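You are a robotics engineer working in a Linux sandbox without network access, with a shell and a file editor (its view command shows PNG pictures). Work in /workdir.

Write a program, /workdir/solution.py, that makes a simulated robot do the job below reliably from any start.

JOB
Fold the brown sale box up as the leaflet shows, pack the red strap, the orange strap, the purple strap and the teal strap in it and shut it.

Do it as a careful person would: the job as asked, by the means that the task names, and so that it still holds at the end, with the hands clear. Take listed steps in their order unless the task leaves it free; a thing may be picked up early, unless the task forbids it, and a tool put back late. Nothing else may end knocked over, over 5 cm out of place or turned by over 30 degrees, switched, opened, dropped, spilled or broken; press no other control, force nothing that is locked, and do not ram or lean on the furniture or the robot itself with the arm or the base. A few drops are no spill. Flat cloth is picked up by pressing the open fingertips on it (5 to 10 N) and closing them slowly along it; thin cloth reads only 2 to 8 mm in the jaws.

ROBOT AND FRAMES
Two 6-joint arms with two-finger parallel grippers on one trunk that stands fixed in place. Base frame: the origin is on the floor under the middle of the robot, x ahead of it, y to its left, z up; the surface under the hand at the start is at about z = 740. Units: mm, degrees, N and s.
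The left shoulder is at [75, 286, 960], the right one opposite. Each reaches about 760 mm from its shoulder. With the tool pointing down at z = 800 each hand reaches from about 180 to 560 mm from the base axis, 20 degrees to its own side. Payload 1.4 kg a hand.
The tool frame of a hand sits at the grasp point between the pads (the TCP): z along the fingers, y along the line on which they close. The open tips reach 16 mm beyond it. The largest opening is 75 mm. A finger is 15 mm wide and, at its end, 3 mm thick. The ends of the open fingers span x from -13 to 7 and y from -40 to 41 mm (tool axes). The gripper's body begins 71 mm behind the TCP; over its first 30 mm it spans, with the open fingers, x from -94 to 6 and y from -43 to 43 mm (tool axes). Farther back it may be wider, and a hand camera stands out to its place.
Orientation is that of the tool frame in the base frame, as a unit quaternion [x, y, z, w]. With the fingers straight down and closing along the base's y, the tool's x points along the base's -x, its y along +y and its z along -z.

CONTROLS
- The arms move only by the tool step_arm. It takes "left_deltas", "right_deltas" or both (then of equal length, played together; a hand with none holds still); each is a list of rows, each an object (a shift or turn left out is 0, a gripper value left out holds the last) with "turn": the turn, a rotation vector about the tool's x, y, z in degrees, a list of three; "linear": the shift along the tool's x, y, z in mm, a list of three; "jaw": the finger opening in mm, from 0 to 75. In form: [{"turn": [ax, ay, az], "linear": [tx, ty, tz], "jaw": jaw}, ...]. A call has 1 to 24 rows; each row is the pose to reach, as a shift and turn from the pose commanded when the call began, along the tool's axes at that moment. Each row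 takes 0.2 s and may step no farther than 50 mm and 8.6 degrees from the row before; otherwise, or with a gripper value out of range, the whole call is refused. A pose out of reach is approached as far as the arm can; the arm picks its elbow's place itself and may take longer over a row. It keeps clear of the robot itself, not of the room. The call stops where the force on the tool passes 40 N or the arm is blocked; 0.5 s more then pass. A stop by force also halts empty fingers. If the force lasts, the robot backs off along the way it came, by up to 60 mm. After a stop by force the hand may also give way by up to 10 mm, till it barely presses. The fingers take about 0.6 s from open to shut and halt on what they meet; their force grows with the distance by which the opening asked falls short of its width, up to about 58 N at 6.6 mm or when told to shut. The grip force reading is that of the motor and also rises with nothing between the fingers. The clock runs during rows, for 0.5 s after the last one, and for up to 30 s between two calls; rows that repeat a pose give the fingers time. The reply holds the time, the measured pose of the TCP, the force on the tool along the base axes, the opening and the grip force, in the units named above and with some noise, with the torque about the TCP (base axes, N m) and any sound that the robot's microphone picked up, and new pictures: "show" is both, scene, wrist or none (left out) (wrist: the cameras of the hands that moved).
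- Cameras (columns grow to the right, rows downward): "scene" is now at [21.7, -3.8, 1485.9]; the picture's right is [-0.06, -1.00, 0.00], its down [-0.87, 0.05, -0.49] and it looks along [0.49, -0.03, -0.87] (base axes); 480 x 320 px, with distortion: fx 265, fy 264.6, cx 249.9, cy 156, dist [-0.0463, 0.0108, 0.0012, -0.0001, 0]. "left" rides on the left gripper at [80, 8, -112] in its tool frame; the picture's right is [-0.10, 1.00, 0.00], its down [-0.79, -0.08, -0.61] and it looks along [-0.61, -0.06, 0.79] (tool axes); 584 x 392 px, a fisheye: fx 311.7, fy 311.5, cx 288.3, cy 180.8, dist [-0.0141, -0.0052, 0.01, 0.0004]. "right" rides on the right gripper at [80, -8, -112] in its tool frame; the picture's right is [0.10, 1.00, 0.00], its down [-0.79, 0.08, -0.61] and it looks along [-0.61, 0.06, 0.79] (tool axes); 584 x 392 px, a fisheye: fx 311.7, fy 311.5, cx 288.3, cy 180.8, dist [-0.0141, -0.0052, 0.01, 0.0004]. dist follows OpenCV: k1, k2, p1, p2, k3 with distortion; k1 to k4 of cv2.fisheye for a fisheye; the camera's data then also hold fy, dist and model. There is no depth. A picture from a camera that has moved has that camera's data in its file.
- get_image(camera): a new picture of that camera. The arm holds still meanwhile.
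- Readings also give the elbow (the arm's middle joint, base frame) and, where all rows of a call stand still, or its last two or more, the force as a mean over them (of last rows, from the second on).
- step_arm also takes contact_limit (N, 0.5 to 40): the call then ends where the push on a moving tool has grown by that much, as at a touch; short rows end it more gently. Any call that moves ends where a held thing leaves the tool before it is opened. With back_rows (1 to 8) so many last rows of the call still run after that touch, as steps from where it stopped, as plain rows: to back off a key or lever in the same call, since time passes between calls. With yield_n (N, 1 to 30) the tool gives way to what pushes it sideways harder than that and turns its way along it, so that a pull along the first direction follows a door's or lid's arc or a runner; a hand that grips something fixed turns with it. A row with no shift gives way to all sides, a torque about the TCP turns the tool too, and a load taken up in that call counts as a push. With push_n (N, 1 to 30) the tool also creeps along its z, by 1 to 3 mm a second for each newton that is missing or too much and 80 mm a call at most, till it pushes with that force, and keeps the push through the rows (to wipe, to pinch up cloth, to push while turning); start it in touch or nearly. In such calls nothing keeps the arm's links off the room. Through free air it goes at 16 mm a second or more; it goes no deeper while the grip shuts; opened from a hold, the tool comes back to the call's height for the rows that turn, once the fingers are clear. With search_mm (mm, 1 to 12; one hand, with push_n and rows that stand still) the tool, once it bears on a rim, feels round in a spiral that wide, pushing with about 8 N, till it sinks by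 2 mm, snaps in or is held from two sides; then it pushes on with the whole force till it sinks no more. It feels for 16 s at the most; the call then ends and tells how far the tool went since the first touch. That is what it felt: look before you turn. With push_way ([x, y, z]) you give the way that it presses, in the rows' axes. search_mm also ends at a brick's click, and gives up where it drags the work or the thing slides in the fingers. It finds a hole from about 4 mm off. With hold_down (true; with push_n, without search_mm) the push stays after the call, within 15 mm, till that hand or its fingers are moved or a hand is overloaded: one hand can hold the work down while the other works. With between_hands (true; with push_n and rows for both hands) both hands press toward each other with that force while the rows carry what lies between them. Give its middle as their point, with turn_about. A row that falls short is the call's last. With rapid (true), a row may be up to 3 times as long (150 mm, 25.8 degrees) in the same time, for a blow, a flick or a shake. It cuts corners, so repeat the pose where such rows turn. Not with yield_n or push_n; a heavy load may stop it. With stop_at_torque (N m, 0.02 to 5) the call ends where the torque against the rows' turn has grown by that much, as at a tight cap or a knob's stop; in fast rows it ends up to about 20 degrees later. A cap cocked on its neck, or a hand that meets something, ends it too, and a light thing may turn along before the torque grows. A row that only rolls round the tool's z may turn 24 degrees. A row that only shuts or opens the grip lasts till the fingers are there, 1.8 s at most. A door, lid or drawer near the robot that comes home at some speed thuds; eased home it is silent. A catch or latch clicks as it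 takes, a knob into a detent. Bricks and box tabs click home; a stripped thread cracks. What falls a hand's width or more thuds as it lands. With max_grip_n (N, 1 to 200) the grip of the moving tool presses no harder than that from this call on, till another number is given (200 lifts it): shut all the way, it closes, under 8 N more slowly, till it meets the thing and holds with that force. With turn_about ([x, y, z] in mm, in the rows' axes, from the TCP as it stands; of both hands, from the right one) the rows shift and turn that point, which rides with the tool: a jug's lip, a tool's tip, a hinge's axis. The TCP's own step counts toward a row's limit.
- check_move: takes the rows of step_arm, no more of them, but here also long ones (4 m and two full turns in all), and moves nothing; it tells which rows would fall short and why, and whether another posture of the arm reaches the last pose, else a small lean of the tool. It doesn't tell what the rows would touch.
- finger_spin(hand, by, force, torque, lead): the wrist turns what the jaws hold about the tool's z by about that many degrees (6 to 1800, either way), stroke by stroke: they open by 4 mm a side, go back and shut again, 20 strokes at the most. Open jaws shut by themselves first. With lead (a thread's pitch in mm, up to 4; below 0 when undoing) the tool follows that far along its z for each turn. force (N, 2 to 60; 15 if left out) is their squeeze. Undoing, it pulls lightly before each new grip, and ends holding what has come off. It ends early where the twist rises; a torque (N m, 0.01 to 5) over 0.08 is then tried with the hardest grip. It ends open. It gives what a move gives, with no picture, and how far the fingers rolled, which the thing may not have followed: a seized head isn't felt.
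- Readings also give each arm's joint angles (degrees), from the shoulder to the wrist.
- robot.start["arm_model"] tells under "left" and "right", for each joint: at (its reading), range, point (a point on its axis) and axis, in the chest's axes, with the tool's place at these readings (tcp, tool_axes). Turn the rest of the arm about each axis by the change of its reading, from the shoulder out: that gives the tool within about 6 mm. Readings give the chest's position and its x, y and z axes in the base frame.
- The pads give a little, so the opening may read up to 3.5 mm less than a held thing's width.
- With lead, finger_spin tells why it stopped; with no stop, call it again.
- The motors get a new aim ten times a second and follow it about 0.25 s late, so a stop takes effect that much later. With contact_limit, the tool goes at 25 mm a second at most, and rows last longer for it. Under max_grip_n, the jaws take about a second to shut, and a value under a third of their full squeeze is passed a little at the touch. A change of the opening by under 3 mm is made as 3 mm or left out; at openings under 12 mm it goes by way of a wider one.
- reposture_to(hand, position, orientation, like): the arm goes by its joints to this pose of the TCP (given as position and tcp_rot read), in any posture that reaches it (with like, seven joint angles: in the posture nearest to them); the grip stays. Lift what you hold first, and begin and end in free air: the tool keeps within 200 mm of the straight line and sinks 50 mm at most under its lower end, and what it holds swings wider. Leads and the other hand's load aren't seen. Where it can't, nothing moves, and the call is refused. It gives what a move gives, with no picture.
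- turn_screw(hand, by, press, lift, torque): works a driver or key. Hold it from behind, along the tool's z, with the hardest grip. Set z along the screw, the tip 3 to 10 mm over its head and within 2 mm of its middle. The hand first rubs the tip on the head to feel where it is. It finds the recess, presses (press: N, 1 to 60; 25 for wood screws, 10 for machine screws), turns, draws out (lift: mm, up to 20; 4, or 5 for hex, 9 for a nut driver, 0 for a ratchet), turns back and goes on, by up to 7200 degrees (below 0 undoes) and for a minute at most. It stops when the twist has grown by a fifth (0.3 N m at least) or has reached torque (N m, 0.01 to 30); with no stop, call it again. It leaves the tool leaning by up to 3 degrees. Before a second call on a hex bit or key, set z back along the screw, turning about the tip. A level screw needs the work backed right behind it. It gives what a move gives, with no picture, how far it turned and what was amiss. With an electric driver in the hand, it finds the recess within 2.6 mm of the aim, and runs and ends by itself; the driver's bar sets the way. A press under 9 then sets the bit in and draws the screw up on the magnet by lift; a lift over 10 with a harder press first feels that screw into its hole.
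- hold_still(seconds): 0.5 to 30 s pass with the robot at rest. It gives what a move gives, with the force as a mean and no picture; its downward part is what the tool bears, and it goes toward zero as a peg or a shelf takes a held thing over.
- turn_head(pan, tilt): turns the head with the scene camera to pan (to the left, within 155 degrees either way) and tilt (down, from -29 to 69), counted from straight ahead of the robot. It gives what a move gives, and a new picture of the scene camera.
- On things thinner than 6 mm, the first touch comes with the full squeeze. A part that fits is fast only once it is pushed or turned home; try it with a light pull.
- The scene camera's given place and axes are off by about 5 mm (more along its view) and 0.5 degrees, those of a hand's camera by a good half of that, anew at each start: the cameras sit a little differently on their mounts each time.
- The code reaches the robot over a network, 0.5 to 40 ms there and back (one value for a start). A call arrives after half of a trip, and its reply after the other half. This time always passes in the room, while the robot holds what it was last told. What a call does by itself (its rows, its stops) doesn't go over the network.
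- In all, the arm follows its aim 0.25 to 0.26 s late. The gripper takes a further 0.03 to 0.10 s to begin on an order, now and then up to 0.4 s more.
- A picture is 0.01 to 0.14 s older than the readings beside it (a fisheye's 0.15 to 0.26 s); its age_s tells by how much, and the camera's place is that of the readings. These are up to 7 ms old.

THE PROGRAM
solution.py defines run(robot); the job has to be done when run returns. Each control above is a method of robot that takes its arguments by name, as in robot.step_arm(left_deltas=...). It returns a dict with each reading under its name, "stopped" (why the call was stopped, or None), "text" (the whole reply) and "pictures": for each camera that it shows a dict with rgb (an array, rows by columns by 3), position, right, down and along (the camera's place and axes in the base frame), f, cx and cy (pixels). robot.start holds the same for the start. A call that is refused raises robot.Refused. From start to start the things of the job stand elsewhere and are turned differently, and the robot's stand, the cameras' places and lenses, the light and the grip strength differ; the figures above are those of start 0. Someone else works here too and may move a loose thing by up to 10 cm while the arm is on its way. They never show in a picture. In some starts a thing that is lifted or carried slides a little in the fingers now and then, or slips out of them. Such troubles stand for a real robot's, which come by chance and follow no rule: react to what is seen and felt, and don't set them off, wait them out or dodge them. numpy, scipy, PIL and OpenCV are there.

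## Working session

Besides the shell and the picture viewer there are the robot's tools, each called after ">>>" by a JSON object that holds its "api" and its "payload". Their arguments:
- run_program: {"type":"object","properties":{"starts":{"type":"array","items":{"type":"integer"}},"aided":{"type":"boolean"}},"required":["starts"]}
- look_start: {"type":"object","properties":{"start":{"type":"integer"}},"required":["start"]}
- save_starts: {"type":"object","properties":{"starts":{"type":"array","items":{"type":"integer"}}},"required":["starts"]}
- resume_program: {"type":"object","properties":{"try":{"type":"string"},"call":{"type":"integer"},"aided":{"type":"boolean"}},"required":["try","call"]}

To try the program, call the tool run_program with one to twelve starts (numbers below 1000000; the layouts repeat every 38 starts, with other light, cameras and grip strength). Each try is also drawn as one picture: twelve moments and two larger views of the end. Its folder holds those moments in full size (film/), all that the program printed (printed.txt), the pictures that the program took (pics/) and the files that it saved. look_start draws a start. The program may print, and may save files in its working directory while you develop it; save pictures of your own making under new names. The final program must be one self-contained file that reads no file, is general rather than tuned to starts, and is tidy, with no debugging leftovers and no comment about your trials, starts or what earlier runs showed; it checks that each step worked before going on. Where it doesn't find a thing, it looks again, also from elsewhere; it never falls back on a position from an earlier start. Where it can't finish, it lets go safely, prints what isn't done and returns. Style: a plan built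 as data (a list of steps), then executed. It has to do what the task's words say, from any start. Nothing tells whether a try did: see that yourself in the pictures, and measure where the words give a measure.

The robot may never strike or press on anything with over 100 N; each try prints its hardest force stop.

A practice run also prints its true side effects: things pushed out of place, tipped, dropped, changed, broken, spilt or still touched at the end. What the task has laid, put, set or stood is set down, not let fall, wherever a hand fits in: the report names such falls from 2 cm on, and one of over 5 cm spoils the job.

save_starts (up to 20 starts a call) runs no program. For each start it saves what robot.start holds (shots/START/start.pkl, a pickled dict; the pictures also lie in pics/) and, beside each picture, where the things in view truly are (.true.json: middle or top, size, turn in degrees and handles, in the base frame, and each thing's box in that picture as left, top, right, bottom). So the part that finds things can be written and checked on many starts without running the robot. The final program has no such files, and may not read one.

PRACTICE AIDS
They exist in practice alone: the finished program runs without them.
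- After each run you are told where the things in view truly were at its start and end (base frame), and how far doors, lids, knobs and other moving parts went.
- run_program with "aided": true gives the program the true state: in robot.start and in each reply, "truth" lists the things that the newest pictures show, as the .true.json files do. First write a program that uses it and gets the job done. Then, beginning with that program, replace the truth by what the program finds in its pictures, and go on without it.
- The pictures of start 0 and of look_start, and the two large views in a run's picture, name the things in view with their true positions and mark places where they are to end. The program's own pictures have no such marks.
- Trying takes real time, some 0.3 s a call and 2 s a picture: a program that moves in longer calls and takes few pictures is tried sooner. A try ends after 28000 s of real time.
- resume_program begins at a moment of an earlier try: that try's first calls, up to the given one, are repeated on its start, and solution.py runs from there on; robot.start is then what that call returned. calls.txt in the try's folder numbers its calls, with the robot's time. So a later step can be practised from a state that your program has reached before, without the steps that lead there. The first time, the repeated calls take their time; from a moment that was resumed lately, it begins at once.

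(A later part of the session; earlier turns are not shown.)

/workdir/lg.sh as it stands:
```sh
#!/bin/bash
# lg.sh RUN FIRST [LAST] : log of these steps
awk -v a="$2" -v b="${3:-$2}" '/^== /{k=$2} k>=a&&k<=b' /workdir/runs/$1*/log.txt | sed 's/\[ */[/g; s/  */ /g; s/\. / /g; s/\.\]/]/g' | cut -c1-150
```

```bash
cd /workdir && python3 vw.py runs/113_start24 15; ./lg.sh 113_start24 3; for r in runs/11[23]_*; do echo $r $(grep -E '^  v.*S[+-] [0-9]+\(' $r/log.txt | awk '{print}' | sed 's/|.*//' | grep -oE 'S[+-] [0-9]+\([0-9]+\)' | awk -F'[ ()]' '$3>70{printf "%s%d/%d ",$1,$2,$3}'); done
```

```text
== 3 fold the far side up | call 113 t194 
 v11 l 1.00 box [430.2 -82.4 -1 ] err [6.2 -16.4 -2 ] 
 120 l d[0.7 3.6 -0.5] F[0 -1 17] w74 g0 
 v12 r 0.95 box [434.4 -79.4 0.1] err [10.4 -13.4 -0.9] 
 124 r d[-2.9 -2 -6.3] F[-6 -1 27] w74 g0 
 125 r d[-3.8 -2.5 -8.3] F[-2 -2 22] w66 g6 S+ 3
 126 r d[-7.8 3.3 -8.8] F[8 0 19] w56 g8 S+ 61
 127 r d[8.5 -2.5 -5.4] F[-2 -1 0] w74 g0 S+ 28
 v13 r 1.00/1.00 box [433.4 -81.6 -0.7] err [8.4 -15.6 -1.7] S+ 30(28) 
 137 r d[-3.3 0.9 -9.4] F[-1 2 26] w74 g0 
 138 r d[-3.9 2.8 -8.5] F[3 1 23] w67 g9 
 139 r d[-8.9 4.1 -10.4] F[7 4 23] w35 g0 S+ 110
 140 r d[5 -2.4 8.8] F[-0 0 -0] w75 g0 S+ 55
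 v14 r 0.98/0.99 box [434.8 -81.2 -0.3] err [9.8 -15.2 -1.3] S+ 58(55) 
 144 r d[-0.7 -3.4 0 ] F[8 2 5] w0 g40 BE+ -2 S+ 136 FE+ -2
 145 r d[-6.6 -2.7 -7.8] F[5 1 22] w0 g39 BE+ -20 S+ 146 FE+ -20
 146 r d[2.7 -3.8 0.7] F[1 1 0] w75 g0 BE+ -6 S+ 81 FE+ -6
 v15 r 0.85/0.92 box [436.5 -78.6 -0.2] err [12.5 -12.6 -1.2] S+ 89(81) FE+ -14(-6) BE+ -1(-6) 
runs/112_start10 S+78/75 S+89/84 S-74/76 S-80/84 S-84/87 S-85/89 S-88/91 S+83/83 S-84/88 S+84/82 S-86/88 S-87/91 S+85/84
runs/112_start17 S+80/81 S+86/86 S+88/88 S-76/76 S-84/84 S-87/87 S+86/86 S-82/85 S+87/88 S-84/91 S-88/88 S+84/88
runs/112_start20
runs/112_start23 S+80/82 S+85/86 S+88/88 S-75/77 S-84/85 S-87/88 S+85/86 S-82/85 S+87/90 S-86/91 S-88/88 S+84/89
runs/112_start24
runs/112_start35 S+82/82 S+85/87 S+88/89 S-76/78 S-75/84 S-76/88 S-88/90 S+88/87 S-81/86 S+90/89 S-86/92 S-88/90 S+85/89
runs/113_start20 S+80/81 S+86/87 S-76/76 S-84/84 S-87/88 S+85/85 S-83/86 S+85/89 S-85/88 S-88/89 S+84/87
runs/113_start21 S+79/77 S+85/85 S+88/88 S-76/77 S-84/84 S-87/88 S+85/86 S-83/86 S+87/89 S-85/90 S-88/88 S+84/88
runs/113_start23 S+75/74 S+83/84 S+87/87 S-75/77 S-84/84 S-87/88 S+84/85 S-82/86 S+87/90 S-85/90 S-87/88 S+86/88
runs/113_start24 S+89/81 S-71/75 S-80/84 S-85/87 S-90/89 S+81/80 S-82/90 S+83/79 S-85/92 S-88/90 S+81/82
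runs/113_start31 S+74/73 S+83/83 S+86/87 S-77/78 S-81/85 S-87/88 S+85/86 S-86/87 S+86/90 S-86/90 S-87/88 S+87/88
runs/113_start35 S+82/81 S+85/86 S+86/88 S+88/89 S-72/73 S-75/84 S-84/87 S-88/89 S+88/88 S-81/86 S+89/90 S-87/91 S-89/90 S+87/90
```

View /workdir/v/o.png

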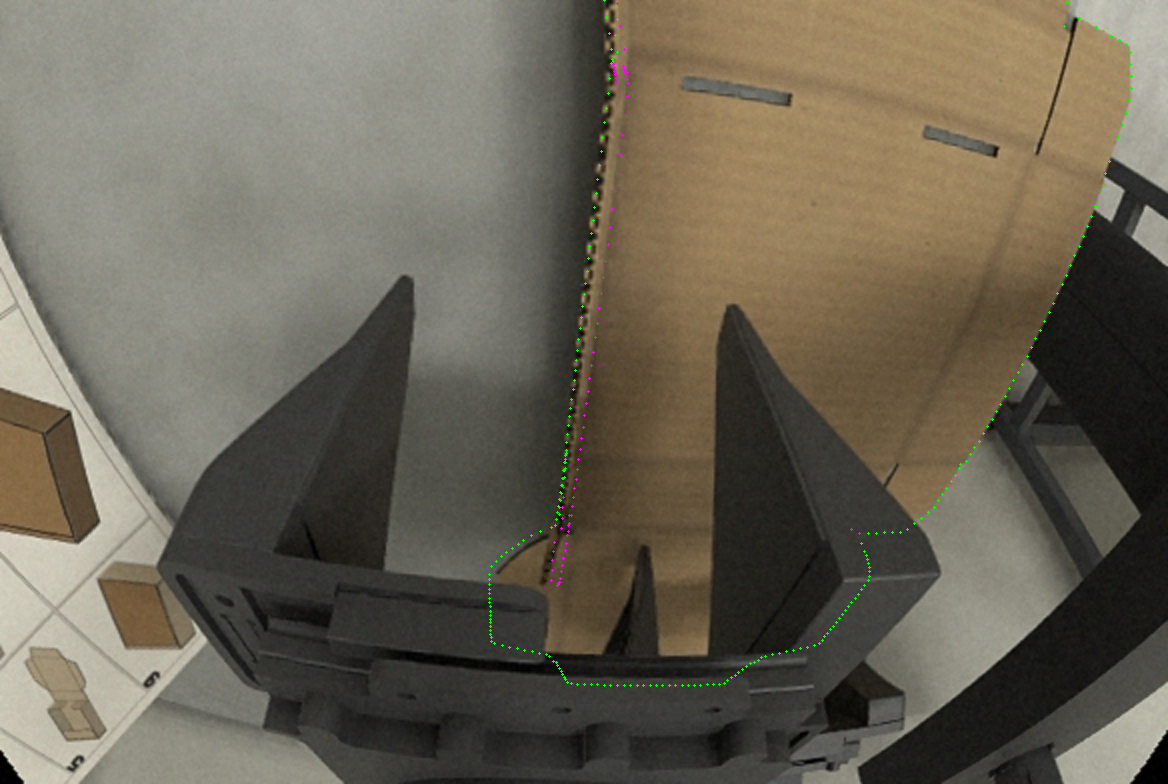

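```bash
cd /workdir && wc -l src/*.py && cat src/h_ops.py
```

```text
  104 src/a_math.py
   43 src/b_kin.py
   80 src/c_model.py
  109 src/d_view.py
  244 src/e_world.py
  188 src/f_hand.py
  124 src/g_job.py
  659 src/h_ops.py
   54 src/i_plan.py
   89 src/x_dev.py
 1694 total


# Rectangles in the box frame: the flat blank, and where the fingers need the table round it.
BLANK = [((-SIDE_EDGE, -INNER), (SIDE_EDGE, 290)), ((-SIDE, -INNER_EDGE), (SIDE, FLAP_EDGE))]
FINGER_ROOM = [((-25, -260), (45, 0)), ((-25, 0), (25, FLAP_EDGE + 30)), ((-150, 200), (150, 250)), ((-155, -55), (155, -5))]
WALL_ROOM, REACH = 110, 678


def distances(spot):
    return np.linalg.norm(GRID[..., :2] - spot[:2], axis=2)


def from_areas(box, areas, points):
    """How far points on the table are from the nearest of these rectangles."""
    local = apply(inv(box) @ TABLE, points)[..., :2]
    return np.min([np.linalg.norm(local - np.clip(local, low, high), axis=-1) for low, high in areas], 0)


def find_everything(job):
    """Finds the box, the table's edge and the straps, and has each hand learn its errors by the box."""
    world = job.world
    job.robot.turn_head(pan=0, tilt=60)
    overview = job.survey()
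    for hand, side in ((job.left, 1), (job.right, -1)):
        centre = (apply(inv(TABLE) @ world.box(), (0, 75 + 110 * side * world.mirror, 0)) + (360, 110 * side, 0)) / 2
        views = []
        for shift, R in (((-30, 20 * side, 140), tool(0)), ((-20, -20 * side, 100), tool(-80 * side, -60 * side, 15)),
                         ((0, 0, 100), tool(40 * side, -30 * side, 20))):
            job.alone(hand).travel(Aim(centre + shift, R, 75), TABLE)
            views.append(hand.view())
        world.calibrate_mount(views)
        if sum(world.update(view) for view in views) < 2:
            raise Trouble(f'the {hand.name} hand does not see the box where the head saw it')
    straps = np.min([distances(job.strap(colour)) for colour in STRAPS], 0)
    job.edge, job.end, job.bare = world.bare_table(overview, (straps < 55) | (from_areas(world.box(), BLANK, GRID) < 20))
    job.work = vec(max(397, job.edge + 85), min(-90 * world.mirror, job.end - 475 - 75 * world.mirror), 0)


def strap_aim(spot, body, tilt, jaw, up=0, speed=200):
    """The fingers round a strap that lies at this spot, or so much above it."""
    R = tool(body, body, tilt)
    return Aim(spot + (12 + up) * Z + 6 * R[:, 2] + (lowest_corner(R) - 1) * R[:, 0], R, jaw, speed=speed)


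def strap_path(spot, body, tilt):
    return [strap_aim(spot, body, tilt, 75, up) for up in (65, 0)]


def sight(job, hand, colour, above):
    """Brings the hand to the aim that above() gives for a strap's place; returns that place as the hand sees it."""
    for _ in range(4):
        spot = job.strap(colour)
        job.alone(hand).travel(above(spot), TABLE)
        view = hand.view()
        job.world.age(hand.name, hand.q)
        seen, _ = job.world.find_strap(view, colour, close=True), job.straps.pop(colour)
        if seen is not None:
            job.straps[colour] = seen
            if np.linalg.norm(seen - spot) < 25:
                return seen
    raise Trouble(f'the {colour} strap is not where it was')


def within_reach(hand, spot, back=0):
    """The spot, or as far toward it as the fingers get, since they hold a strap by its near part too."""
    out = hand.from_shoulder(spot, TABLE) * (1, 1, 0)
    return spot - unit(out) * (max(0, np.linalg.norm(out) - REACH) + back)


def pick(job, hand, colour, tilt):
    """Takes a strap by its rim, with the tool leaning outward by tilt."""
    seen = sight(job, hand, colour, lambda spot: strap_aim(
        within_reach(hand, spot, max(0, 2 * tilt - 60)), hand.outward(spot, TABLE), tilt, 75, 65))
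    spot, body, up = within_reach(hand, seen), hand.outward(seen, TABLE), 3 * (tilt > 40)
    hand.go(strap_aim(spot, body, tilt, 75, 24), within=TABLE)
    hand.settle(2)
    del job.straps[colour]
    hand.go(strap_aim(spot, body, tilt, 75, up, 60), strap_aim(spot, body, tilt, 0, up), within=TABLE, rest=7, max_grip_n=20)
    hand.go(strap_aim(spot, body, tilt, 0, 15, speed=80), within=TABLE, rest=1)
    hand.carries = (colour, tilt, spot)
    check_grip(hand)


def check_grip(hand):
    if not 1.5 * STRAP_RADIUS < hand.width < 2.3 * STRAP_RADIUS:
        colour, hand.carries = hand.carries[0], None
        raise Trouble(f'the {colour} strap is not in the fingers')


def carry(hand, spot, body, within=None):
    hand.travel(strap_aim(spot, body, hand.carries[1], 0, 62), within)
    check_grip(hand)


def set_down(hand, spot, body, within=None):
    """Lowers the strap that the hand carries onto the spot, and lets go of it there."""
    tilt = hand.carries[1]
    hand.go(strap_aim(spot, body, tilt, 0, 28, speed=120), within=within)
    hand.settle(2)
    check_grip(hand)
    hand.go(strap_aim(spot, body, tilt, 0, speed=60), within=within, rest=2)
    hand.carries, jaw = None, hand.width + 11
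    hand.go(strap_aim(spot, body, tilt, jaw), within=within)
    hand.go(strap_aim(spot, body, tilt, jaw, 20, speed=80), strap_aim(spot, body, tilt, jaw, 65), within=within)


def clearance(job, points):
    """How far points on the table are from all that the blank sweeps on its way to the work place,
    and from where the fingers need room there."""
    world = job.world
    swept = [from_areas(world.box(x), BLANK, points) for x in np.linspace(world.x[:3], job.work, 8)]
    return np.min(swept + [from_areas(world.box(job.work), FINGER_ROOM, points)], 0)


def free_spot(job, hand, colour):
    """Bare table near a strap, within easy reach, clear of the work and the other straps, with room
    for the gripper's body beyond it."""
    others = np.min([distances(job.strap(other)) for other in STRAPS if other != colour], 0)
    beyond = np.roll(job.bare, -int(70 / CELL), 0)
    cost = distances(job.strap(colour)) + 20 * sum(np.maximum(0, short) for short in (
        60 - clearance(job, GRID), 90 - others, 50 - job.bare, 55 - beyond, job.edge + 60 - GRID[..., 0],
        np.abs(GRID[..., 1]) - 420, GRID[..., 1] + WALL_ROOM + 10 - job.end,
        np.abs(distances(hand.chain.points[0]) - 370) - 120))
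    return GRID[np.unravel_index(cost.argmin(), cost.shape)]


def make_handy(job, colour, clear=-1):
    """Moves a strap aside if it lies far off, by the wall, or not so clear of the work."""
    for _ in range(4):
        put_back(job)
        spot = job.strap(colour)
        hand, cramped = job.nearest(spot), spot[1] > job.end - WALL_ROOM
        path = lambda spot, tilt: strap_path(within_reach(hand, spot), hand.outward(spot, TABLE), tilt)
        if not cramped and clearance(job, spot) > clear and hand.room(path(spot, 16), TABLE) > 5:
            return
        target = free_spot(job, hand, colour)
        if np.linalg.norm(target - spot) < 15:
            return
        tilts = (39, 32, 46, 24, 16, 8, 0) if cramped else (0, 8, 16, 24, 32, 39, 46)
        pick(job, hand, colour, hand.choose(tilts, lambda tilt: path(spot, tilt) + path(target, tilt), TABLE))
        carry(hand, target, hand.outward(target, TABLE), TABLE)
        set_down(hand, target, hand.outward(target, TABLE), TABLE)
        seen = job.world.find_strap(hand.view(), colour, close=True)
        if seen is None:
            raise Trouble(f'the {colour} strap is not where it was put')
        job.straps[colour] = seen


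def make_room(job):
    for colour in STRAPS:
        make_handy(job, colour, STRAP_RADIUS + 15)


def put_back(job):
    """Sets a strap that is still in a hand down where it was taken from."""
    for hand in job.hands:
        if hand.carries:
            spot = hand.carries[2]
            carry(hand, spot, hand.outward(spot, TABLE), TABLE)
            set_down(hand, spot, hand.outward(spot, TABLE), TABLE)


def is_square(job, shift, turn):
    off = job.world.x[:3] - job.work
    return np.linalg.norm(off[:2]) < shift and abs(np.degrees(off[2])) < turn


def square_up(job):
    """Slides the box to where both arms reach all round it, with a fingertip of each hand pressed on it."""
    world = job.world
    for _ in range(5):
        if is_square(job, 12, 3):
            return
        on_table = lambda p, x=None: apply(inv(TABLE) @ world.box(x), p)
        on_lid = [(x, y, CARD) for y in (255, 225, 195) for x in (0, 40)]
        places = {job.hand(FRONT_END): (0, -30, CARD),
                  job.hand(LID_END): next((p for p in on_lid if on_table(p)[0] > job.edge + 35), on_lid[-1])}
        tools = {}
        for hand, place in places.items():
            ends = [on_table(place), on_table(place, job.work)]
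            body = hand.outward(np.mean(ends, 0), TABLE)
            tools[hand] = hand.choose([tool(body, body, tilt) for tilt in (0, 8, 16, 24, 32, 40)],
                                      lambda R: [Aim(p + up * Z, R, 0) for p in ends for up in (0, 70)], TABLE)
            hand.travel(Aim(ends[0] + 70 * Z, tools[hand], 0), TABLE)
            job.look(hand)
        steps = np.abs((job.work - world.x[:3]) * (1, 1, 200)).sum() / 12
        slip = np.clip(.3 * (job.work - world.x[:3]), (-10, -10, -.08), (10, 10, .08))
        poses = np.linspace(world.x[:3], job.work + slip, 3 + int(steps))
        paths = {hand: np.array([on_table(place, x) for x in poses]) for hand, place in places.items()}
        tip = lambda hand, k, up=0, **options: Aim(paths[hand][k] + up * Z, tools[hand], 0, **options)
        together = lambda aims, rest: play({hand: hand.rows(aims(hand), TABLE, rest) for hand in paths})
        together(lambda hand: [tip(hand, 0, 8, speed=100)], 3)
        together(lambda hand: [tip(hand, 0, speed=30), tip(hand, 0, push=-10 * Z)], 2)
        together(lambda hand: [tip(hand, k + 1, push=5 * unit(way) - 10 * Z)
                               for k, way in enumerate(np.diff(paths[hand], axis=0))], 2)
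        together(lambda hand: [tip(hand, -1), tip(hand, -1, 70, speed=120)], 3)
        world.x[world.BOX] = job.work
        world.loosen(12, 4)
        for hand in places:
            job.look(hand)
    raise Trouble('the box does not slide into place')


class Bender:
    """Bends a panel up with one hand.  One fingertip pins the card down inside the crease, while the
    other takes the panel by its edge.  The tool rolls about the pin to raise that other finger."""
    PRESS, GRIP = 27, 11

    def __init__(self, hand, name, along, body, roll, held=False):
        _, crease, self.way, _ = PANELS[name]
        self.hand, self.name, self.upright, self.roll, self.held = hand, name, tool(body), roll, held
        self.crease = vec(*crease, 0) + along * np.abs(np.cross(self.way, Z))
        self.length = max((vec(*corner) - crease) @ self.way[:2] for part in family(name) for corner in PANELS[part][3])
        self.finger = -int(np.sign(self.upright[:, 1] @ self.way))
        self.stand(0)

    def stand(self, rest):
        """Puts the pin as far in as the open jaws span, with the panel resting at this angle."""
        self.inside = min(70.5 - self.length * cos(rest) - 2 * (rest > 20), 54)
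        self.pin, self.radius = self.crease - self.inside * self.way + CARD * Z, min(self.inside - 14, .72 * self.length)

    def rolled(self, roll):
        return rot(np.cross(self.way, Z), roll) @ self.upright

    def above(self, height, roll=0, out=0, speed=200):
        return Aim(self.pin + height * Z + out * self.way, self.rolled(roll), 75, self.finger, speed=speed)

    def watching(self):
        """From beyond the panel's edge its angle shows best."""
        return self.hand.choose([self.above(70, out=out) for out in (55, 35, 0)], lambda aim: [aim])

    def pinned(self, roll, jaw, share=1., inward=0, **options):
        return Aim(self.pin, self.rolled(roll), jaw, self.finger, -share * self.PRESS * Z - inward * self.way, **options)

    def on_face(self, angle):
        """A place on the outside of the panel, when that stands at this angle."""
        return self.crease + CARD / 2 * Z + rot(np.cross(self.way, Z), angle) @ (self.radius * self.way - CARD / 2 * Z)

    def outer(self, angle, roll, jaw, up=0, **options):
        return Aim(self.on_face(angle) + up * Z, self.rolled(roll), jaw, -self.finger, **options)

    def pin_at(self):
        return self.hand.tip(self.pinned(0, self.hand.width))

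    def span(self, roll, angle):
        """The opening at which the outer finger holds the panel at this angle."""
        if angle < 90 + roll:
            return self.inside * cos(roll) + self.length * cos(angle - roll) + 1.4 * (sin(angle - roll) - sin(roll))
        return (self.inside * sin(angle) + 1.4 * (1 + cos(angle))) / sin(angle - roll)

    def come_down(self, rest):
        """Straddles the panel and presses the pin down; a flat panel needs the outer finger on the table."""
        self.stand(rest)
        hand, top, out = self.hand, self.length * sin(rest), 6 * (rest > 25)
        roll = np.interp(rest, (10, 14, 20), (-4.3, -1, 0))
        hand.go(self.above(top + 9, roll, out, 80))
        hand.settle(1, 3)
        if out:
            hand.go(self.above(top - 15, roll, out, 80), rest=0)
        if rest > 8:
            hand.go(self.above(6, roll, 0, 80))
            hand.settle()
        hand.go(self.above(0, roll, 0, 30), self.pinned(roll, 75, .85), self.pinned(roll, 75), rest=1)
        if not -13 < self.pin_at()[2] - CARD < 6:
            raise Trouble('the fingertip does not bear on the card')
        return roll

    def pry(self, rest, most):
        """Lifts a low panel by the friction on its edge; returns the roll and the angle that it ends at."""
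        hand, first, flat = self.hand, self.come_down(rest), rest < 13
        span = self.inside + self.length * cos(rest) - 2
        if flat:
            hand.go(*[self.pinned(roll, 40, span=span, speed=10) for roll in (first, first + 1, 1)], max_grip_n=7)
        else:
            hand.go(self.pinned(first, span - 8, span=span), max_grip_n=self.GRIP)
        if rest < 30:
            self.inside, self.pin[:2] = hand.width + 1.5 - self.length * cos(rest), self.pin_at()[:2]
        angle = lambda roll: roll + asin(sin(rest) + (2 * flat + self.inside * sin(roll)) / self.length)
        reach = hand.choose(range(self.roll, 20, -4), lambda roll: [self.pinned(roll, 45)])
        last = max([roll for roll in range(reach + 1) if angle(roll) <= most], default=0)
        rolls = [roll for roll in (2, 4, 7, *range(10, self.roll, 5)) if roll < last] + [last]
        spans = [min(hand.width, self.span(roll, angle(roll)) - 2) for roll in rolls]
        hand.go(*[self.pinned(roll, spans[-1] - 8, inward=3, span=span, speed=30 if roll < 16 else 50)
                  for roll, span in zip(rolls, spans)], rest=1, max_grip_n=self.GRIP)
        return last, angle(last)

    def close_over(self, roll, most):
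        """Shuts the jaws on a panel that stands steep enough to slide on the finger; returns its angle."""
        reached = min(90 + roll + asin((self.inside * cos(roll) - 7) / self.length), most)
        span = self.span(roll, reached)
        spans = np.linspace(self.hand.width, span, max(2, int((self.hand.width - span) / 3.1) + 1))[1:]
< truncated lines 304-364 >
...')


def fold_side(job, name):
    bend(job, Bender(job.hold('by the lid'), name, -30, 90, roll=44, held=True), 86, 153)


def crease_top(job):
    """Bends the top of the front wall, so that it gives first later on and a fingertip gets under the inner wall."""
    bend(job, Bender(job.alone(job.hand(FRONT_END)), 'top', -25, 0, roll=40), 12, 56)


def crease_on_lid(job, name, along, body, wanted, most):
    bend(job, Bender(job.alone(job.hand(LID_END)), name, along, body, roll=44), wanted, most)


def tuck_ear(job, side, end):
    """Turns an ear in: one finger swings it square, then the other takes it round against the side wall."""
    mark = '+' if side > 0 else '-'
    name, most = ('back ear' if end == LID_END else 'front ear') + mark, 164
    hand = job.hold('by the front' if end == LID_END else 'by the lid')
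    lean = max(0, 42 / np.tan(np.radians(job.world.angles()['side' + mark])))

    def aim(R, out, along, z, jaw, finger, speed):
        tip = vec(side * (SIDE + out), end * (EAR + along), z) - (6.5 - lowest_corner(R)) * R[:, 0]
        return Aim(tip, R, jaw, finger * side * int(np.sign(R[0, 1])), speed=speed)

    def swing(R, a, z=10, speed=70):
        out = np.interp(a, (0, 30), (lean, 0)) - 44 * sin(a) + 1.4 * cos(a)
        return aim(R, out, 44 * cos(a) + 1.4 * sin(a), z, 65, 1, speed)

    def squeeze(R, a, z=28, speed=70, along=None):
        wall = np.interp(a, (135, 155), (lean, 1))
        out = wall - 46 * sin(a) + np.interp(a, (45, 90, 135), (5.5, 2, -1.4))
        jaw = (wall + np.interp(a, (30, 80, 130, 150), (7, 16, 16, 1.5)) - out) / abs(R[0, 1])
        return aim(R, out, along or 46 * cos(a) + 1.4 * sin(a), z, jaw, -1, speed)

    R = hand.choose([tool(end * body, -end * 90, tilt) for tilt in (0, 10, 20, 30) for body in (85, 78, 71, 64)],
                    lambda R: [swing(R, -35, 70), swing(R, 95), squeeze(R, 20), squeeze(R, most), squeeze(R, 60, 70)])
    hand.travel(swing(R, -30, 70, 200))
    job.doubt(name)
    for _ in range(4):
        job.look(hand)
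        rest = job.angle(name)
        if rest >= 76:
            return
        job.world.expect(name, 65, 35)
        if rest < 35:
            first = min(rest, -15) - 14 - .7 * (90 - abs(bearing(-R[:, 0]))) * (side * end < 0)
            hand.go(swing(R, first, 70, 200), rest=2)
            hand.go(swing(R, first, 10, 100), *[swing(R, a) for a in np.linspace(first, 98, 12)[1:]], rest=1)
            hand.go(swing(R, 65, 15, 100), swing(R, 35, 25, 100), aim(R, -20, 66, 28, 65, 1, 150), rest=0)
        else:
            hand.go(squeeze(R, 20, 70, 200, 66), rest=2)
        hand.go(squeeze(R, 20, 28, 150, 66), *[squeeze(R, a) for a in np.linspace(20, most, 16)], rest=4, max_grip_n=25)
        hand.go(*[squeeze(R, a) for a in (145, 130, 110, 85, 65)], squeeze(R, 65, 70, 150))
        most = min(most + 8, 172)
        job.world.expect('side' + mark, 86, 4)
        for ear in family('side' + mark)[1:]:
            job.world.expect(ear, 80 if ear == name else job.world.angles()[ear], 20 if ear == name else 2)
    raise Trouble(f'the {name} does not stay in')


def nudge_panel(job, hand, name, place, way, past):
    """Pushes an upright panel with shut fingers, till it is so far past this place; returns its angle."""
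    aim = lambda R, on, up=0, speed=200: Aim(place + (on - 4.4) * way + up * Z, R, 0, speed=speed)
    R = hand.choose([tool(90 * abs(way[0]), hand.outward(place), tilt) for tilt in (0, 8, 16, 24, 32)],
                    lambda R: [aim(R, -18, 40), aim(R, past)])
    hand.travel(aim(R, -18, 40))
    hand.go(aim(R, -18, 0, 100), aim(R, past, 0, 40), rest=2)
    hand.go(aim(R, -10, 0, 40), aim(R, -10, 40, 150))
    job.world.expect(name, 86, 6)
    job.look(hand)
    return job.angle(name)


def true_up(job, side):
    """Sets a side wall upright, so that its front ear lies level under the top of the front wall, and
    takes that ear back if it has gone in too far to lie against the wall."""
    hand, mark = job.hold('by the lid'), '+' if side > 0 else '-'
    if job.world.angles()['front ear' + mark] > 96:
        nudge_panel(job, hand, 'front ear' + mark, vec(side * (SIDE - 42), -EAR, 38), -Y, 6)
    if nudge_panel(job, hand, 'side' + mark, vec(side * SIDE, -30, 40), -side * X, 4) < 80:
        raise Trouble('the side wall leans outward')


def before_front(y, z, inward=0, down=0, speed=70):
    return Aim((0, y, z), tool(0, 90, 45), 0, 1, (0, inward, -down), speed=speed)


def on_front(z, jaw=0, **options):
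    """The fingers round the doubled front wall, or on its top."""
    return Aim((0, -83 + 1.5 * (z > 50), z), tool(0), jaw, **options)


def break_top(hand):
    """Swings the front wall upright from under the inner wall's edge.  Then the tip pushes just above
    the creases, so that the top's crease gives before the inner wall's."""
    radius = lambda a: np.interp(a, (0, 30), (90, 84))
    hand.go(before_front(-208, 8))
    hand.settle()
    hand.go(before_front(-200, 3), before_front(-180, 3), *[
        before_front(-FRONT - radius(a) * cos(a), 1.4 + radius(max(a, 30)) * sin(a))
        for a in (8, 15, 25, 40, 55, 70, 85, 97)], rest=1)
    for higher in (0, 4, 8):
        for inside, z, inward, down in ((-6, 61, 0, 0), (2, 61, 3, 2), (8, 58, 6, 6), (14, 53, 7, 8)):
            hand.go(before_front(inside - FRONT, z + higher, inward, down, 40), rest=1)
        if hand.tip(before_front(0, 0))[1] > 18 - FRONT:
            break
    hand.go(before_front(-FRONT, 66), before_front(-FRONT - 35, 66), before_front(-FRONT - 75, 70), rest=0)


def wipe_over(hand):
    """Wipes the top and the inner wall down over the ears with one finger, while the other backs the front wall."""
    wipe = lambda inside, z, tilt, clear, push=(0, 0), speed=40: Aim(
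        (0, inside - FRONT, z), tool(0, 90, tilt), (inside + clear) / cos(tilt), 1, (0, *push), speed=speed)
    hand.go(wipe(-75, 70, 45, 115, speed=100), wipe(-20, 72, 45, 60, (1, 0), 70), wipe(10, 74, 45, 30, (3, -1), 70),
            rest=1, max_grip_n=25)
    for place in ((25, 74, 45, 12, (3, -3.5)), (30, 68, 40, 7, (2, -4.3)), (34, 59, 30, 5, (.8, -5)),
                  (35, 50, 21, 3, (0, -5)), (34, 41, 13, 1.4, (0, -5)), (32, 28, 6, 1.4, (0, -5)), (25, 16, 0, 1.4, (0, -4))):
        hand.go(wipe(*place), rest=2)
    if hand.tip(on_front(15))[2] > 27:
        raise Trouble('the inner wall does not go down')


def catch_tabs(hand):
    """Squeezes the inner wall against the front wall, and eases it down till its tabs catch in their slots."""
    hand.clicks = 0
    for squeeze in (45, 50, 58):
        hand.go(Aim((0, -FRONT - CARD / 2, 15), tool(0), 0, -1, speed=40), rest=10, max_grip_n=squeeze)
        for ease in (15, 7):
            hand.go(on_front(15), rest=5, max_grip_n=ease)
        hand.go(on_front(8, push=-10 * Z, speed=15))
        if hand.clicks:
            break
    hand.go(on_front(9, 30), max_grip_n=25)
    hand.go(on_front(75, 30), on_front(90, 75))


def roll_front(job):
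    """Rolls the front wall over the ears, and presses on its top till the tabs of the inner wall click home."""
    world, hand = job.world, job.hold('from behind')
    hand.travel(before_front(-212, 50, speed=200))
    job.look(hand)
    rest = job.angle('front')
    if rest < 82:
        for name, angle in dict(front=50, top=45, inner=50).items():
            world.expect(name, angle, 25)
        if rest < 28:
            break_top(hand)
        wipe_over(hand)
        catch_tabs(hand)
    else:
        hand.travel(on_front(90, 75))
    for name in ('top', 'inner', 'side+', 'side-', 'front ear+', 'front ear-'):
        world.expect(name, 90, 1.5)
    world.expect('front', 70, 25)
    job.look(hand)
    if job.angle('front') < 82:
        for name in ('top', 'inner'):
            world.expect(name, 50, 25)
        raise Trouble('the front wall has sprung back')
    for force in (23, 27, 30):
        hand.go(on_front(70), rest=5)
        hand.settle()
        hand.go(on_front(53, speed=40), on_front(53, push=-force * Z))
        stands = hand.tip(on_front(53))[2] > 40
        hand.go(on_front(53), on_front(90, speed=100), rest=1)
        if not stands:
            world.expect('front', 50, 25)
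            raise Trouble('the front wall does not stand')
        if hand.clicks:
            return
    raise Trouble('the tabs of the inner wall did not click home')


def behind_lid(angle, x=0, up=135, out=0, body=0, roll=0, jaw=0, push=(0, 0, 0), speed=100):
    """A fingertip on the outside of the lid, which has swung by this angle: first with the back wall,
    then on its own."""
    T = placed(dict(back=min(angle, 90), lid=max(angle - 90, 0)))['lid']
    R = rot(-X, np.interp(angle, (35, 90, 170), (62, 48, 45))) @ rot(-Y, roll) @ tool(body)
    return Aim(apply(T, (x, LID + up, -out)), R, jaw, -1 if body > -45 else 1, push, speed=speed)


def get_under_lid(job, hand):
    low = job.angle('back') - 8
    hand.travel(Aim((0, 330, 110), behind_lid(0).R, 0))
    hand.go(Aim((0, 320, min(behind_lid(low).tip[2], 110)), behind_lid(0).R, 0, speed=100), rest=1)
    return np.linspace(low, 85, 6)


def raise_back(job):
    """Lifts the lid off the table by a wing, then pushes the back wall upright from behind."""
    world, hand = job.world, job.hold('by the base')

    def at_wing(angle, jaw, up=0, wide=0, speed=100):
        R = tool(-90, 90, np.interp(angle, (0, 68), (-15, 10)))
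        return Aim(apply(placed(dict(back=angle))['lid'], (.5 - WING - wide / 2, 240, 24)) + (12 - up) * R[:, 2],
                   R, jaw + wide, speed=speed)

    wide = (WING_EDGE - WING) * cos(world.angles()['wing-'])
    if job.angle('back') < 10:
        hand.travel(at_wing(0, 30, 60, wide, 200))
        job.look(hand)
        hand.go(at_wing(0, 30, 0, wide))
        hand.go(at_wing(0, 0, speed=30), rest=7, max_grip_n=15)
        for _ in range(3):
            if hand.width > 7:
                hand.wait(5)
        world.expect('back', 17, 8)
        world.expect('wing-', 55, 8)
        hand.go(*[at_wing(angle, 0) for angle in np.linspace(0, 68, 7)[1:]], rest=8)
        hand.go(*[at_wing(angle, 0) for angle in (55, 41, 28)], at_wing(28, 30, 0, wide, 50))
        hand.go(at_wing(28, 30, 70, wide))
        job.look(hand)
        if job.angle('back') < 10:
            raise Trouble('the lid has not come off the table')
    angles = get_under_lid(job, hand)
    world.expect('back', 38, 12)
    hand.go(*[behind_lid(angle) for angle in (*angles, 100)], rest=20)
    hand.go(*[behind_lid(angle) for angle in (80, 60, 40, 28)], Aim((0, 330, 110), behind_lid(0).R, 0))
    job.survey()
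    if job.angle('back') < 25:
        raise Trouble('the back wall has not been up')


def pack(job, colour):
    """Lays a strap flat in a free corner of the box."""
    world = job.world
    if not any(hand.carries for hand in job.hands):
        make_handy(job, colour)
    hand = next((hand for hand in job.hands if hand.carries), None) or job.nearest(job.strap(colour))
    end = LID_END if hand is job.hand(LID_END) else FRONT_END
    corners = [vec(30 * side, 30 * row * end, CARD) for row in (1, -1) for side in (1, -1)]
    corner = next(c for c in corners if all(np.linalg.norm(c - taken) > 1 for taken in job.packed.values()))
    body = -45 * end
    if not hand.carries:
        spot = apply(inv(world.box()) @ TABLE, job.strap(colour))
        pick(job, hand, colour, hand.choose((0, 8, 16, 24, 30), lambda tilt: strap_path(
            spot, hand.outward(spot), tilt) + strap_path(corner, body, tilt)))
    carry(hand, corner, body)
    job.look(hand)
    set_down(hand, corner, body)
    seen = world.find_strap(job.look(hand), colour)
    if seen is None or np.linalg.norm(apply(inv(world.box()) @ TABLE, seen) - corner) > 18:
        raise Trouble(f'the {colour} strap does not lie in its corner')
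    job.packed[colour] = corner


def astride_lid(angle, x, roll=32, **options):
    """One fingertip on the lid, and the other, as the tool rolls, past its near edge and below it."""
    return behind_lid(angle, x, 120, body=-90, roll=roll, jaw=62, **options)


def lid_lags(hand, angle, aim):
    """Goes to an aim that puts the lid at this angle; returns how far short of that the lid has stopped."""
    hand.go(aim)
    return (hand.tip(aim) - aim.tip) @ (0, sin(angle), -cos(angle))


def tuck_wing(job, hand):
    """Swings the lid over, while the hand's second finger bends the springy near wing in past the side wall."""
    hand.go(*[behind_lid(angle) for angle in get_under_lid(job, hand)], behind_lid(90, -20, 130, body=-40),
            behind_lid(95, -40, 125, body=-90), astride_lid(105, -52, 10), astride_lid(115, -52))
    job.world.expect('back', 65, 25)
    job.world.expect('lid', 40, 30)
    for x in (-22, -18, -14):
        pushing = lambda angle, **options: astride_lid(angle, x, push=4 * X, **options)
        hand.go(astride_lid(115, -38, push=2 * X, speed=50), pushing(115, speed=50))
        if all(lid_lags(hand, angle, pushing(angle)) < 10 for angle in (128, 137, 145, 152)):
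            hand.go(astride_lid(152, -32), astride_lid(152, -32, -5), astride_lid(152, 26, -5), rest=0)
            return
        hand.go(pushing(128), pushing(115), astride_lid(115, -52))
    raise Trouble('the wing does not go in')


def shut(job):
    """Brings the lid down.  The flap slides in along the fingers at the rim; the near wing, which
    presses against its side wall, keeps the lid shut."""
    world, hand, guide, lid = job.world, job.hand(LID_END), job.hand(FRONT_END), job.angle('lid')
    on_lid = lambda angle, **options: astride_lid(angle, 26, 0, **options)
    at_rim = lambda y, z, **options: Aim((0, y, z), HOLDS['by the rim'][2], 0, **options)
    if lid < 52:
        tuck_wing(job, job.hold('by the rim'))
    else:
        job.alone(guide).travel(at_rim(-140, 75))
        hand.travel(on_lid(lid + 75))
        job.look(guide)
    for name, angle, spread in (('back', 90, 8), ('lid', 70, 20), ('wing-', 88, 2)):
        world.expect(name, angle, spread)
    for _ in range(3):
        if guide.post != 'by the rim' and lid < 80:
            hand.go(on_lid(max(lid + 90, 158)), on_lid(max(lid + 90, 163), push=-2 * Z), rest=1)
            guide.go(at_rim(-100, 60, speed=70), at_rim(-70, 56, push=2 * Y, speed=30), rest=2)
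        hand.go(on_lid(max(lid + 90, 162)), on_lid(171, speed=50))
        if lid < 80:
            guide.go(at_rim(-75, 55, speed=30), at_rim(-100, 60, speed=30), rest=1)
        if lid_lags(hand, 177, on_lid(177)) < 14:
            break
    else:
        raise Trouble('the flap does not go in')
    guide.go(at_rim(-140, 75), rest=0)
    hand.go(on_lid(181), on_lid(181, push=-8 * Z), rest=20)
    hand.go(on_lid(181), on_lid(181, out=10, speed=30), on_lid(181, out=40), rest=0)
    world.expect('lid', 88, 8)
    job.survey()
    if job.angle('back') < 84 or job.angle('back') + job.angle('lid') < 175:
        raise Trouble('the lid has sprung open')
```

```bash
cd /workdir && cat src/i_plan.py src/g_job.py; cat mk.sh sh.sh lg.sh
```

```text
Step = namedtuple('Step', 'text action arguments', defaults=[()])

PLAN = [
    Step('find the box and the straps', find_everything),
    Step('move the straps out of the way', make_room),
    Step('slide the blank within reach', square_up),
    Step('fold the far side up', fold_side, ('side+',)),
    Step('fold the near side up', fold_side, ('side-',)),
    Step('crease the top of the front wall', crease_top),
    Step('turn the far back ear in', tuck_ear, (1, LID_END)),
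    Step('turn the near back ear in', tuck_ear, (-1, LID_END)),
    Step('turn the far front ear in', tuck_ear, (1, FRONT_END)),
    Step('turn the near front ear in', tuck_ear, (-1, FRONT_END)),
    Step('set the near side upright', true_up, (-1,)),
    Step('set the far side upright', true_up, (1,)),
    Step('roll the front wall over the ears and lock it', roll_front),
    Step('crease the flap', crease_on_lid, ('flap', 0, 0, 85, 168)),
    Step('crease the far wing', crease_on_lid, ('wing+', 225, -90, 87, 168)),
    Step('crease the near wing', crease_on_lid, ('wing-', 225, -90, 38, 92)),
    Step('fold the back wall up', raise_back),
    *[Step(f'pack the {colour} strap', pack, (colour,)) for colour in STRAPS],
    Step('shut the lid', shut)]
TRIES = 4


def carry_out(job, step):
    """Does a step, which checks itself; after trouble the hands let go and the box is found anew."""
    for attempt in range(TRIES):
        try:
            if attempt:
                job.let_go()
                job.survey()
                if step.action not in (find_everything, make_room, square_up, raise_back, pack, shut) \
                        and not is_square(job, 25, 8):
                    make_room(job)
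                    square_up(job)
            step.action(job, *step.arguments)
            return True
        except (Trouble, job.robot.Refused) as trouble:
            print(f'Trouble in "{step.text}": {trouble}')
    return False


def run(robot):
    job = Job(robot)
    done = next((k for k, step in enumerate(PLAN) if not carry_out(job, step)), len(PLAN))
    for finish in (put_back, Job.let_go):
        try:
            finish(job)
        except (Trouble, robot.Refused) as trouble:
            print(f'Trouble in letting go: {trouble}')
    print('Not done: ' + '; '.join(step.text for step in PLAN[done:]) if PLAN[done:] else 'The box is packed and shut.')


LID_END, FRONT_END = 1, -1
STRAPS = ('red', 'orange', 'purple', 'teal')

# Ways to hold the box down: the end whose hand does it, the place, the tool, the opening, the force.
HOLDS = {'by the front': (FRONT_END, (0, -121, CARD), tool(90, 90, 38), 75, 12),
         'by the lid': (LID_END, (0, 150, CARD), tool(-90, -90, 35), 75, 15),
         'from behind': (LID_END, (0, 28, CARD), tool(-90, -90, 40), 75, 20),
         'by the base': (FRONT_END, (0, -30, CARD), tool(90, 90, 25), 60, 18),
         'by the rim': (FRONT_END, (0, -74, 51), tool(0, 90, 45), 0, 18)}


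class Job:
    """The two hands and what they know of the table."""

    def __init__(self, robot):
        self.robot, self.world = robot, World(robot.start)
        self.left, self.right = self.hands = [Hand(robot, self.world, name) for name in HANDS]
        self.left.other, self.right.other = self.right, self.left
        self.found, self.seen, self.edge, self.end, self.bare, self.work = False, None, None, None, None, None
        self.straps, self.packed = {}, {}

    def hand(self, end):
        return self.left if end * self.world.mirror > 0 else self.right

    def aside(self, hand, x, y):
        side = 1 if hand is self.left else -1
        hand.travel(Aim((x, side * y, 240), tool(-side * 20), 0 if hand.carries else 75), TABLE)

    def park(self, hand):
        if hand.post != 'parked':
            self.aside(hand, 240, 340)
            hand.post = 'parked'

    def alone(self, hand):
        self.park(hand.other)
        return hand

    def hold(self, how):
        """Has one hand hold the box down; returns the other."""
        end, place, R, jaw, force = HOLDS[how]
        hand, place = self.hand(end), vec(*place)
        if hand.post != how:
            self.alone(hand).travel(Aim(place + 70 * Z, R, jaw))
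            self.look(hand)
            hand.go(Aim(place + 6 * Z, R, jaw, speed=100))
            hand.settle(1.5)
            press = Aim(place, R, jaw, push=-force * Z)
            hand.go(Aim(place, R, jaw, speed=30), press, rest=1)
            if not -13 < hand.tip(press)[2] - place[2] < 6:
                raise Trouble(f'the hand does not bear on the box {how}')
            hand.post = how
        return hand.other

    def views(self):
        """The table from the head, with the arms out of the way, and then from each hand."""
        for hand in self.hands:
            self.park(hand)
        yield Picture(self.robot.get_image(camera='scene')['pictures']['scene'])
        for hand in self.hands:
            for place in ((300, 340), (400, 280), (380, 100)):
                self.aside(hand, *place)
                yield hand.view()
            self.park(hand)

    def survey(self):
        """Finds the box, wherever it is now; returns the view that shows it."""
        for view in self.views():
            self.seen = view
            self.world.loosen()
            if self.found and self.world.update(view):
                return view
            yaw = np.degrees(self.world.x[2])
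            self.world.search_box(view, yaw + np.arange(-45, 46, 3) if self.found else np.arange(0, 360, 4))
            if self.world.update(view):
                self.found = True
                return view
        raise Trouble('the box is nowhere to be seen')

    def look(self, hand):
        """Checks the box and its creases in a picture from this hand."""
        view = self.seen = hand.view()
        for shift, turn in ((2, 1), (10, 4)):
            self.world.loosen(shift, turn)
            if self.world.update(view):
                return view
        raise Trouble('the box is not where it was')

    def angle(self, name):
        """The angle of a crease in the last view, also if that is far from what was expected."""
        if name in self.world.unsure():
            self.world.expect(name, 50, 35)
            self.world.update(self.seen)
        if name in self.world.unsure():
            raise Trouble(f'the {name} panel does not show')
        return self.world.angles()[name]

    def doubt(self, name):
        """Has the next picture measure a crease anew, if that has been bent before."""
        angle = self.world.angles()[name]
        if angle > 12:
            self.world.expect(name, angle, 20)

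    def strap(self, colour):
        """Where a strap was last seen; it is looked for if that is not known."""
        if colour not in self.straps:
            spots = (self.world.find_strap(view, colour) for view in self.views())
            spot = next((spot for spot in spots if spot is not None), None)
            if spot is None:
                raise Trouble(f'the {colour} strap is nowhere to be seen')
            self.straps[colour] = spot
        return self.straps[colour]

    def nearest(self, spot):
        return self.left if spot[1] > 0 else self.right

    def let_go(self):
        """Takes both hands off the box; a strap stays in its hand."""
        for hand in sorted(self.hands, key=lambda hand: hand.post in HOLDS):
            if not hand.carries and hand.jaw < hand.width + 3:
                hand.jaw = min(hand.width + 15, 75)
                hand.wait(3)
            self.park(hand)
#!/bin/bash
# mk.sh LAST_STEP [state.pkl] : dev build (e.py appended if EXP=1)
cd /workdir
cat src/[a-i]_*.py > lib.py
cat lib.py src/x_dev.py > solution.py
if [ -n "$2" ]; then python3 - "$2" >> solution.py <<'P'
import sys,base64,zlib,pickle
print("import base64,zlib\nSTATE=pickle.loads(zlib.decompress(base64.b64decode(%r)))"%base64.b64encode(zlib.compress(open(sys.argv[1],'rb').read())))
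print('resume at call',pickle.load(open(sys.argv[1],'rb'))['spy']['n'],file=sys.stderr)
P
else echo "STATE=None" >> solution.py; fi
echo "TRIES=${TRIES:-4}; VERB[0]=${VERB:-0}" >> solution.py
echo "def go(job,k): steps(job,k,$1)" >> solution.py
if [ -n "$EXP" ]; then cat e.py >> solution.py; fi
python3 -m py_compile solution.py; date
#!/bin/bash
# sh.sh [RUN] [FIRST LAST]: condensed log
d=$(ls -d /workdir/runs/${1:-}* | tail -1)
awk -v a="${2:-0}" -v b="${3:-${2:-99}}" '/^== /{k=$2} k>=a&&k<=b' $d/log.txt | grep -E '==|[SFTIBLEW][+-]? -?[0-9?]|!!|Troub|FAIL|strap' | sed 's/box \[[^]]*\]//; s/\[ */[/g; s/  */ /g; s/\. / /g; s/\.\]/]/g' | cut -c1-150
#!/bin/bash
# lg.sh RUN FIRST [LAST] : log of these steps
awk -v a="$2" -v b="${3:-$2}" '/^== /{k=$2} k>=a&&k<=b' /workdir/runs/$1*/log.txt | sed 's/\[ */[/g; s/  */ /g; s/\. / /g; s/\.\]/]/g' | cut -c1-150
```

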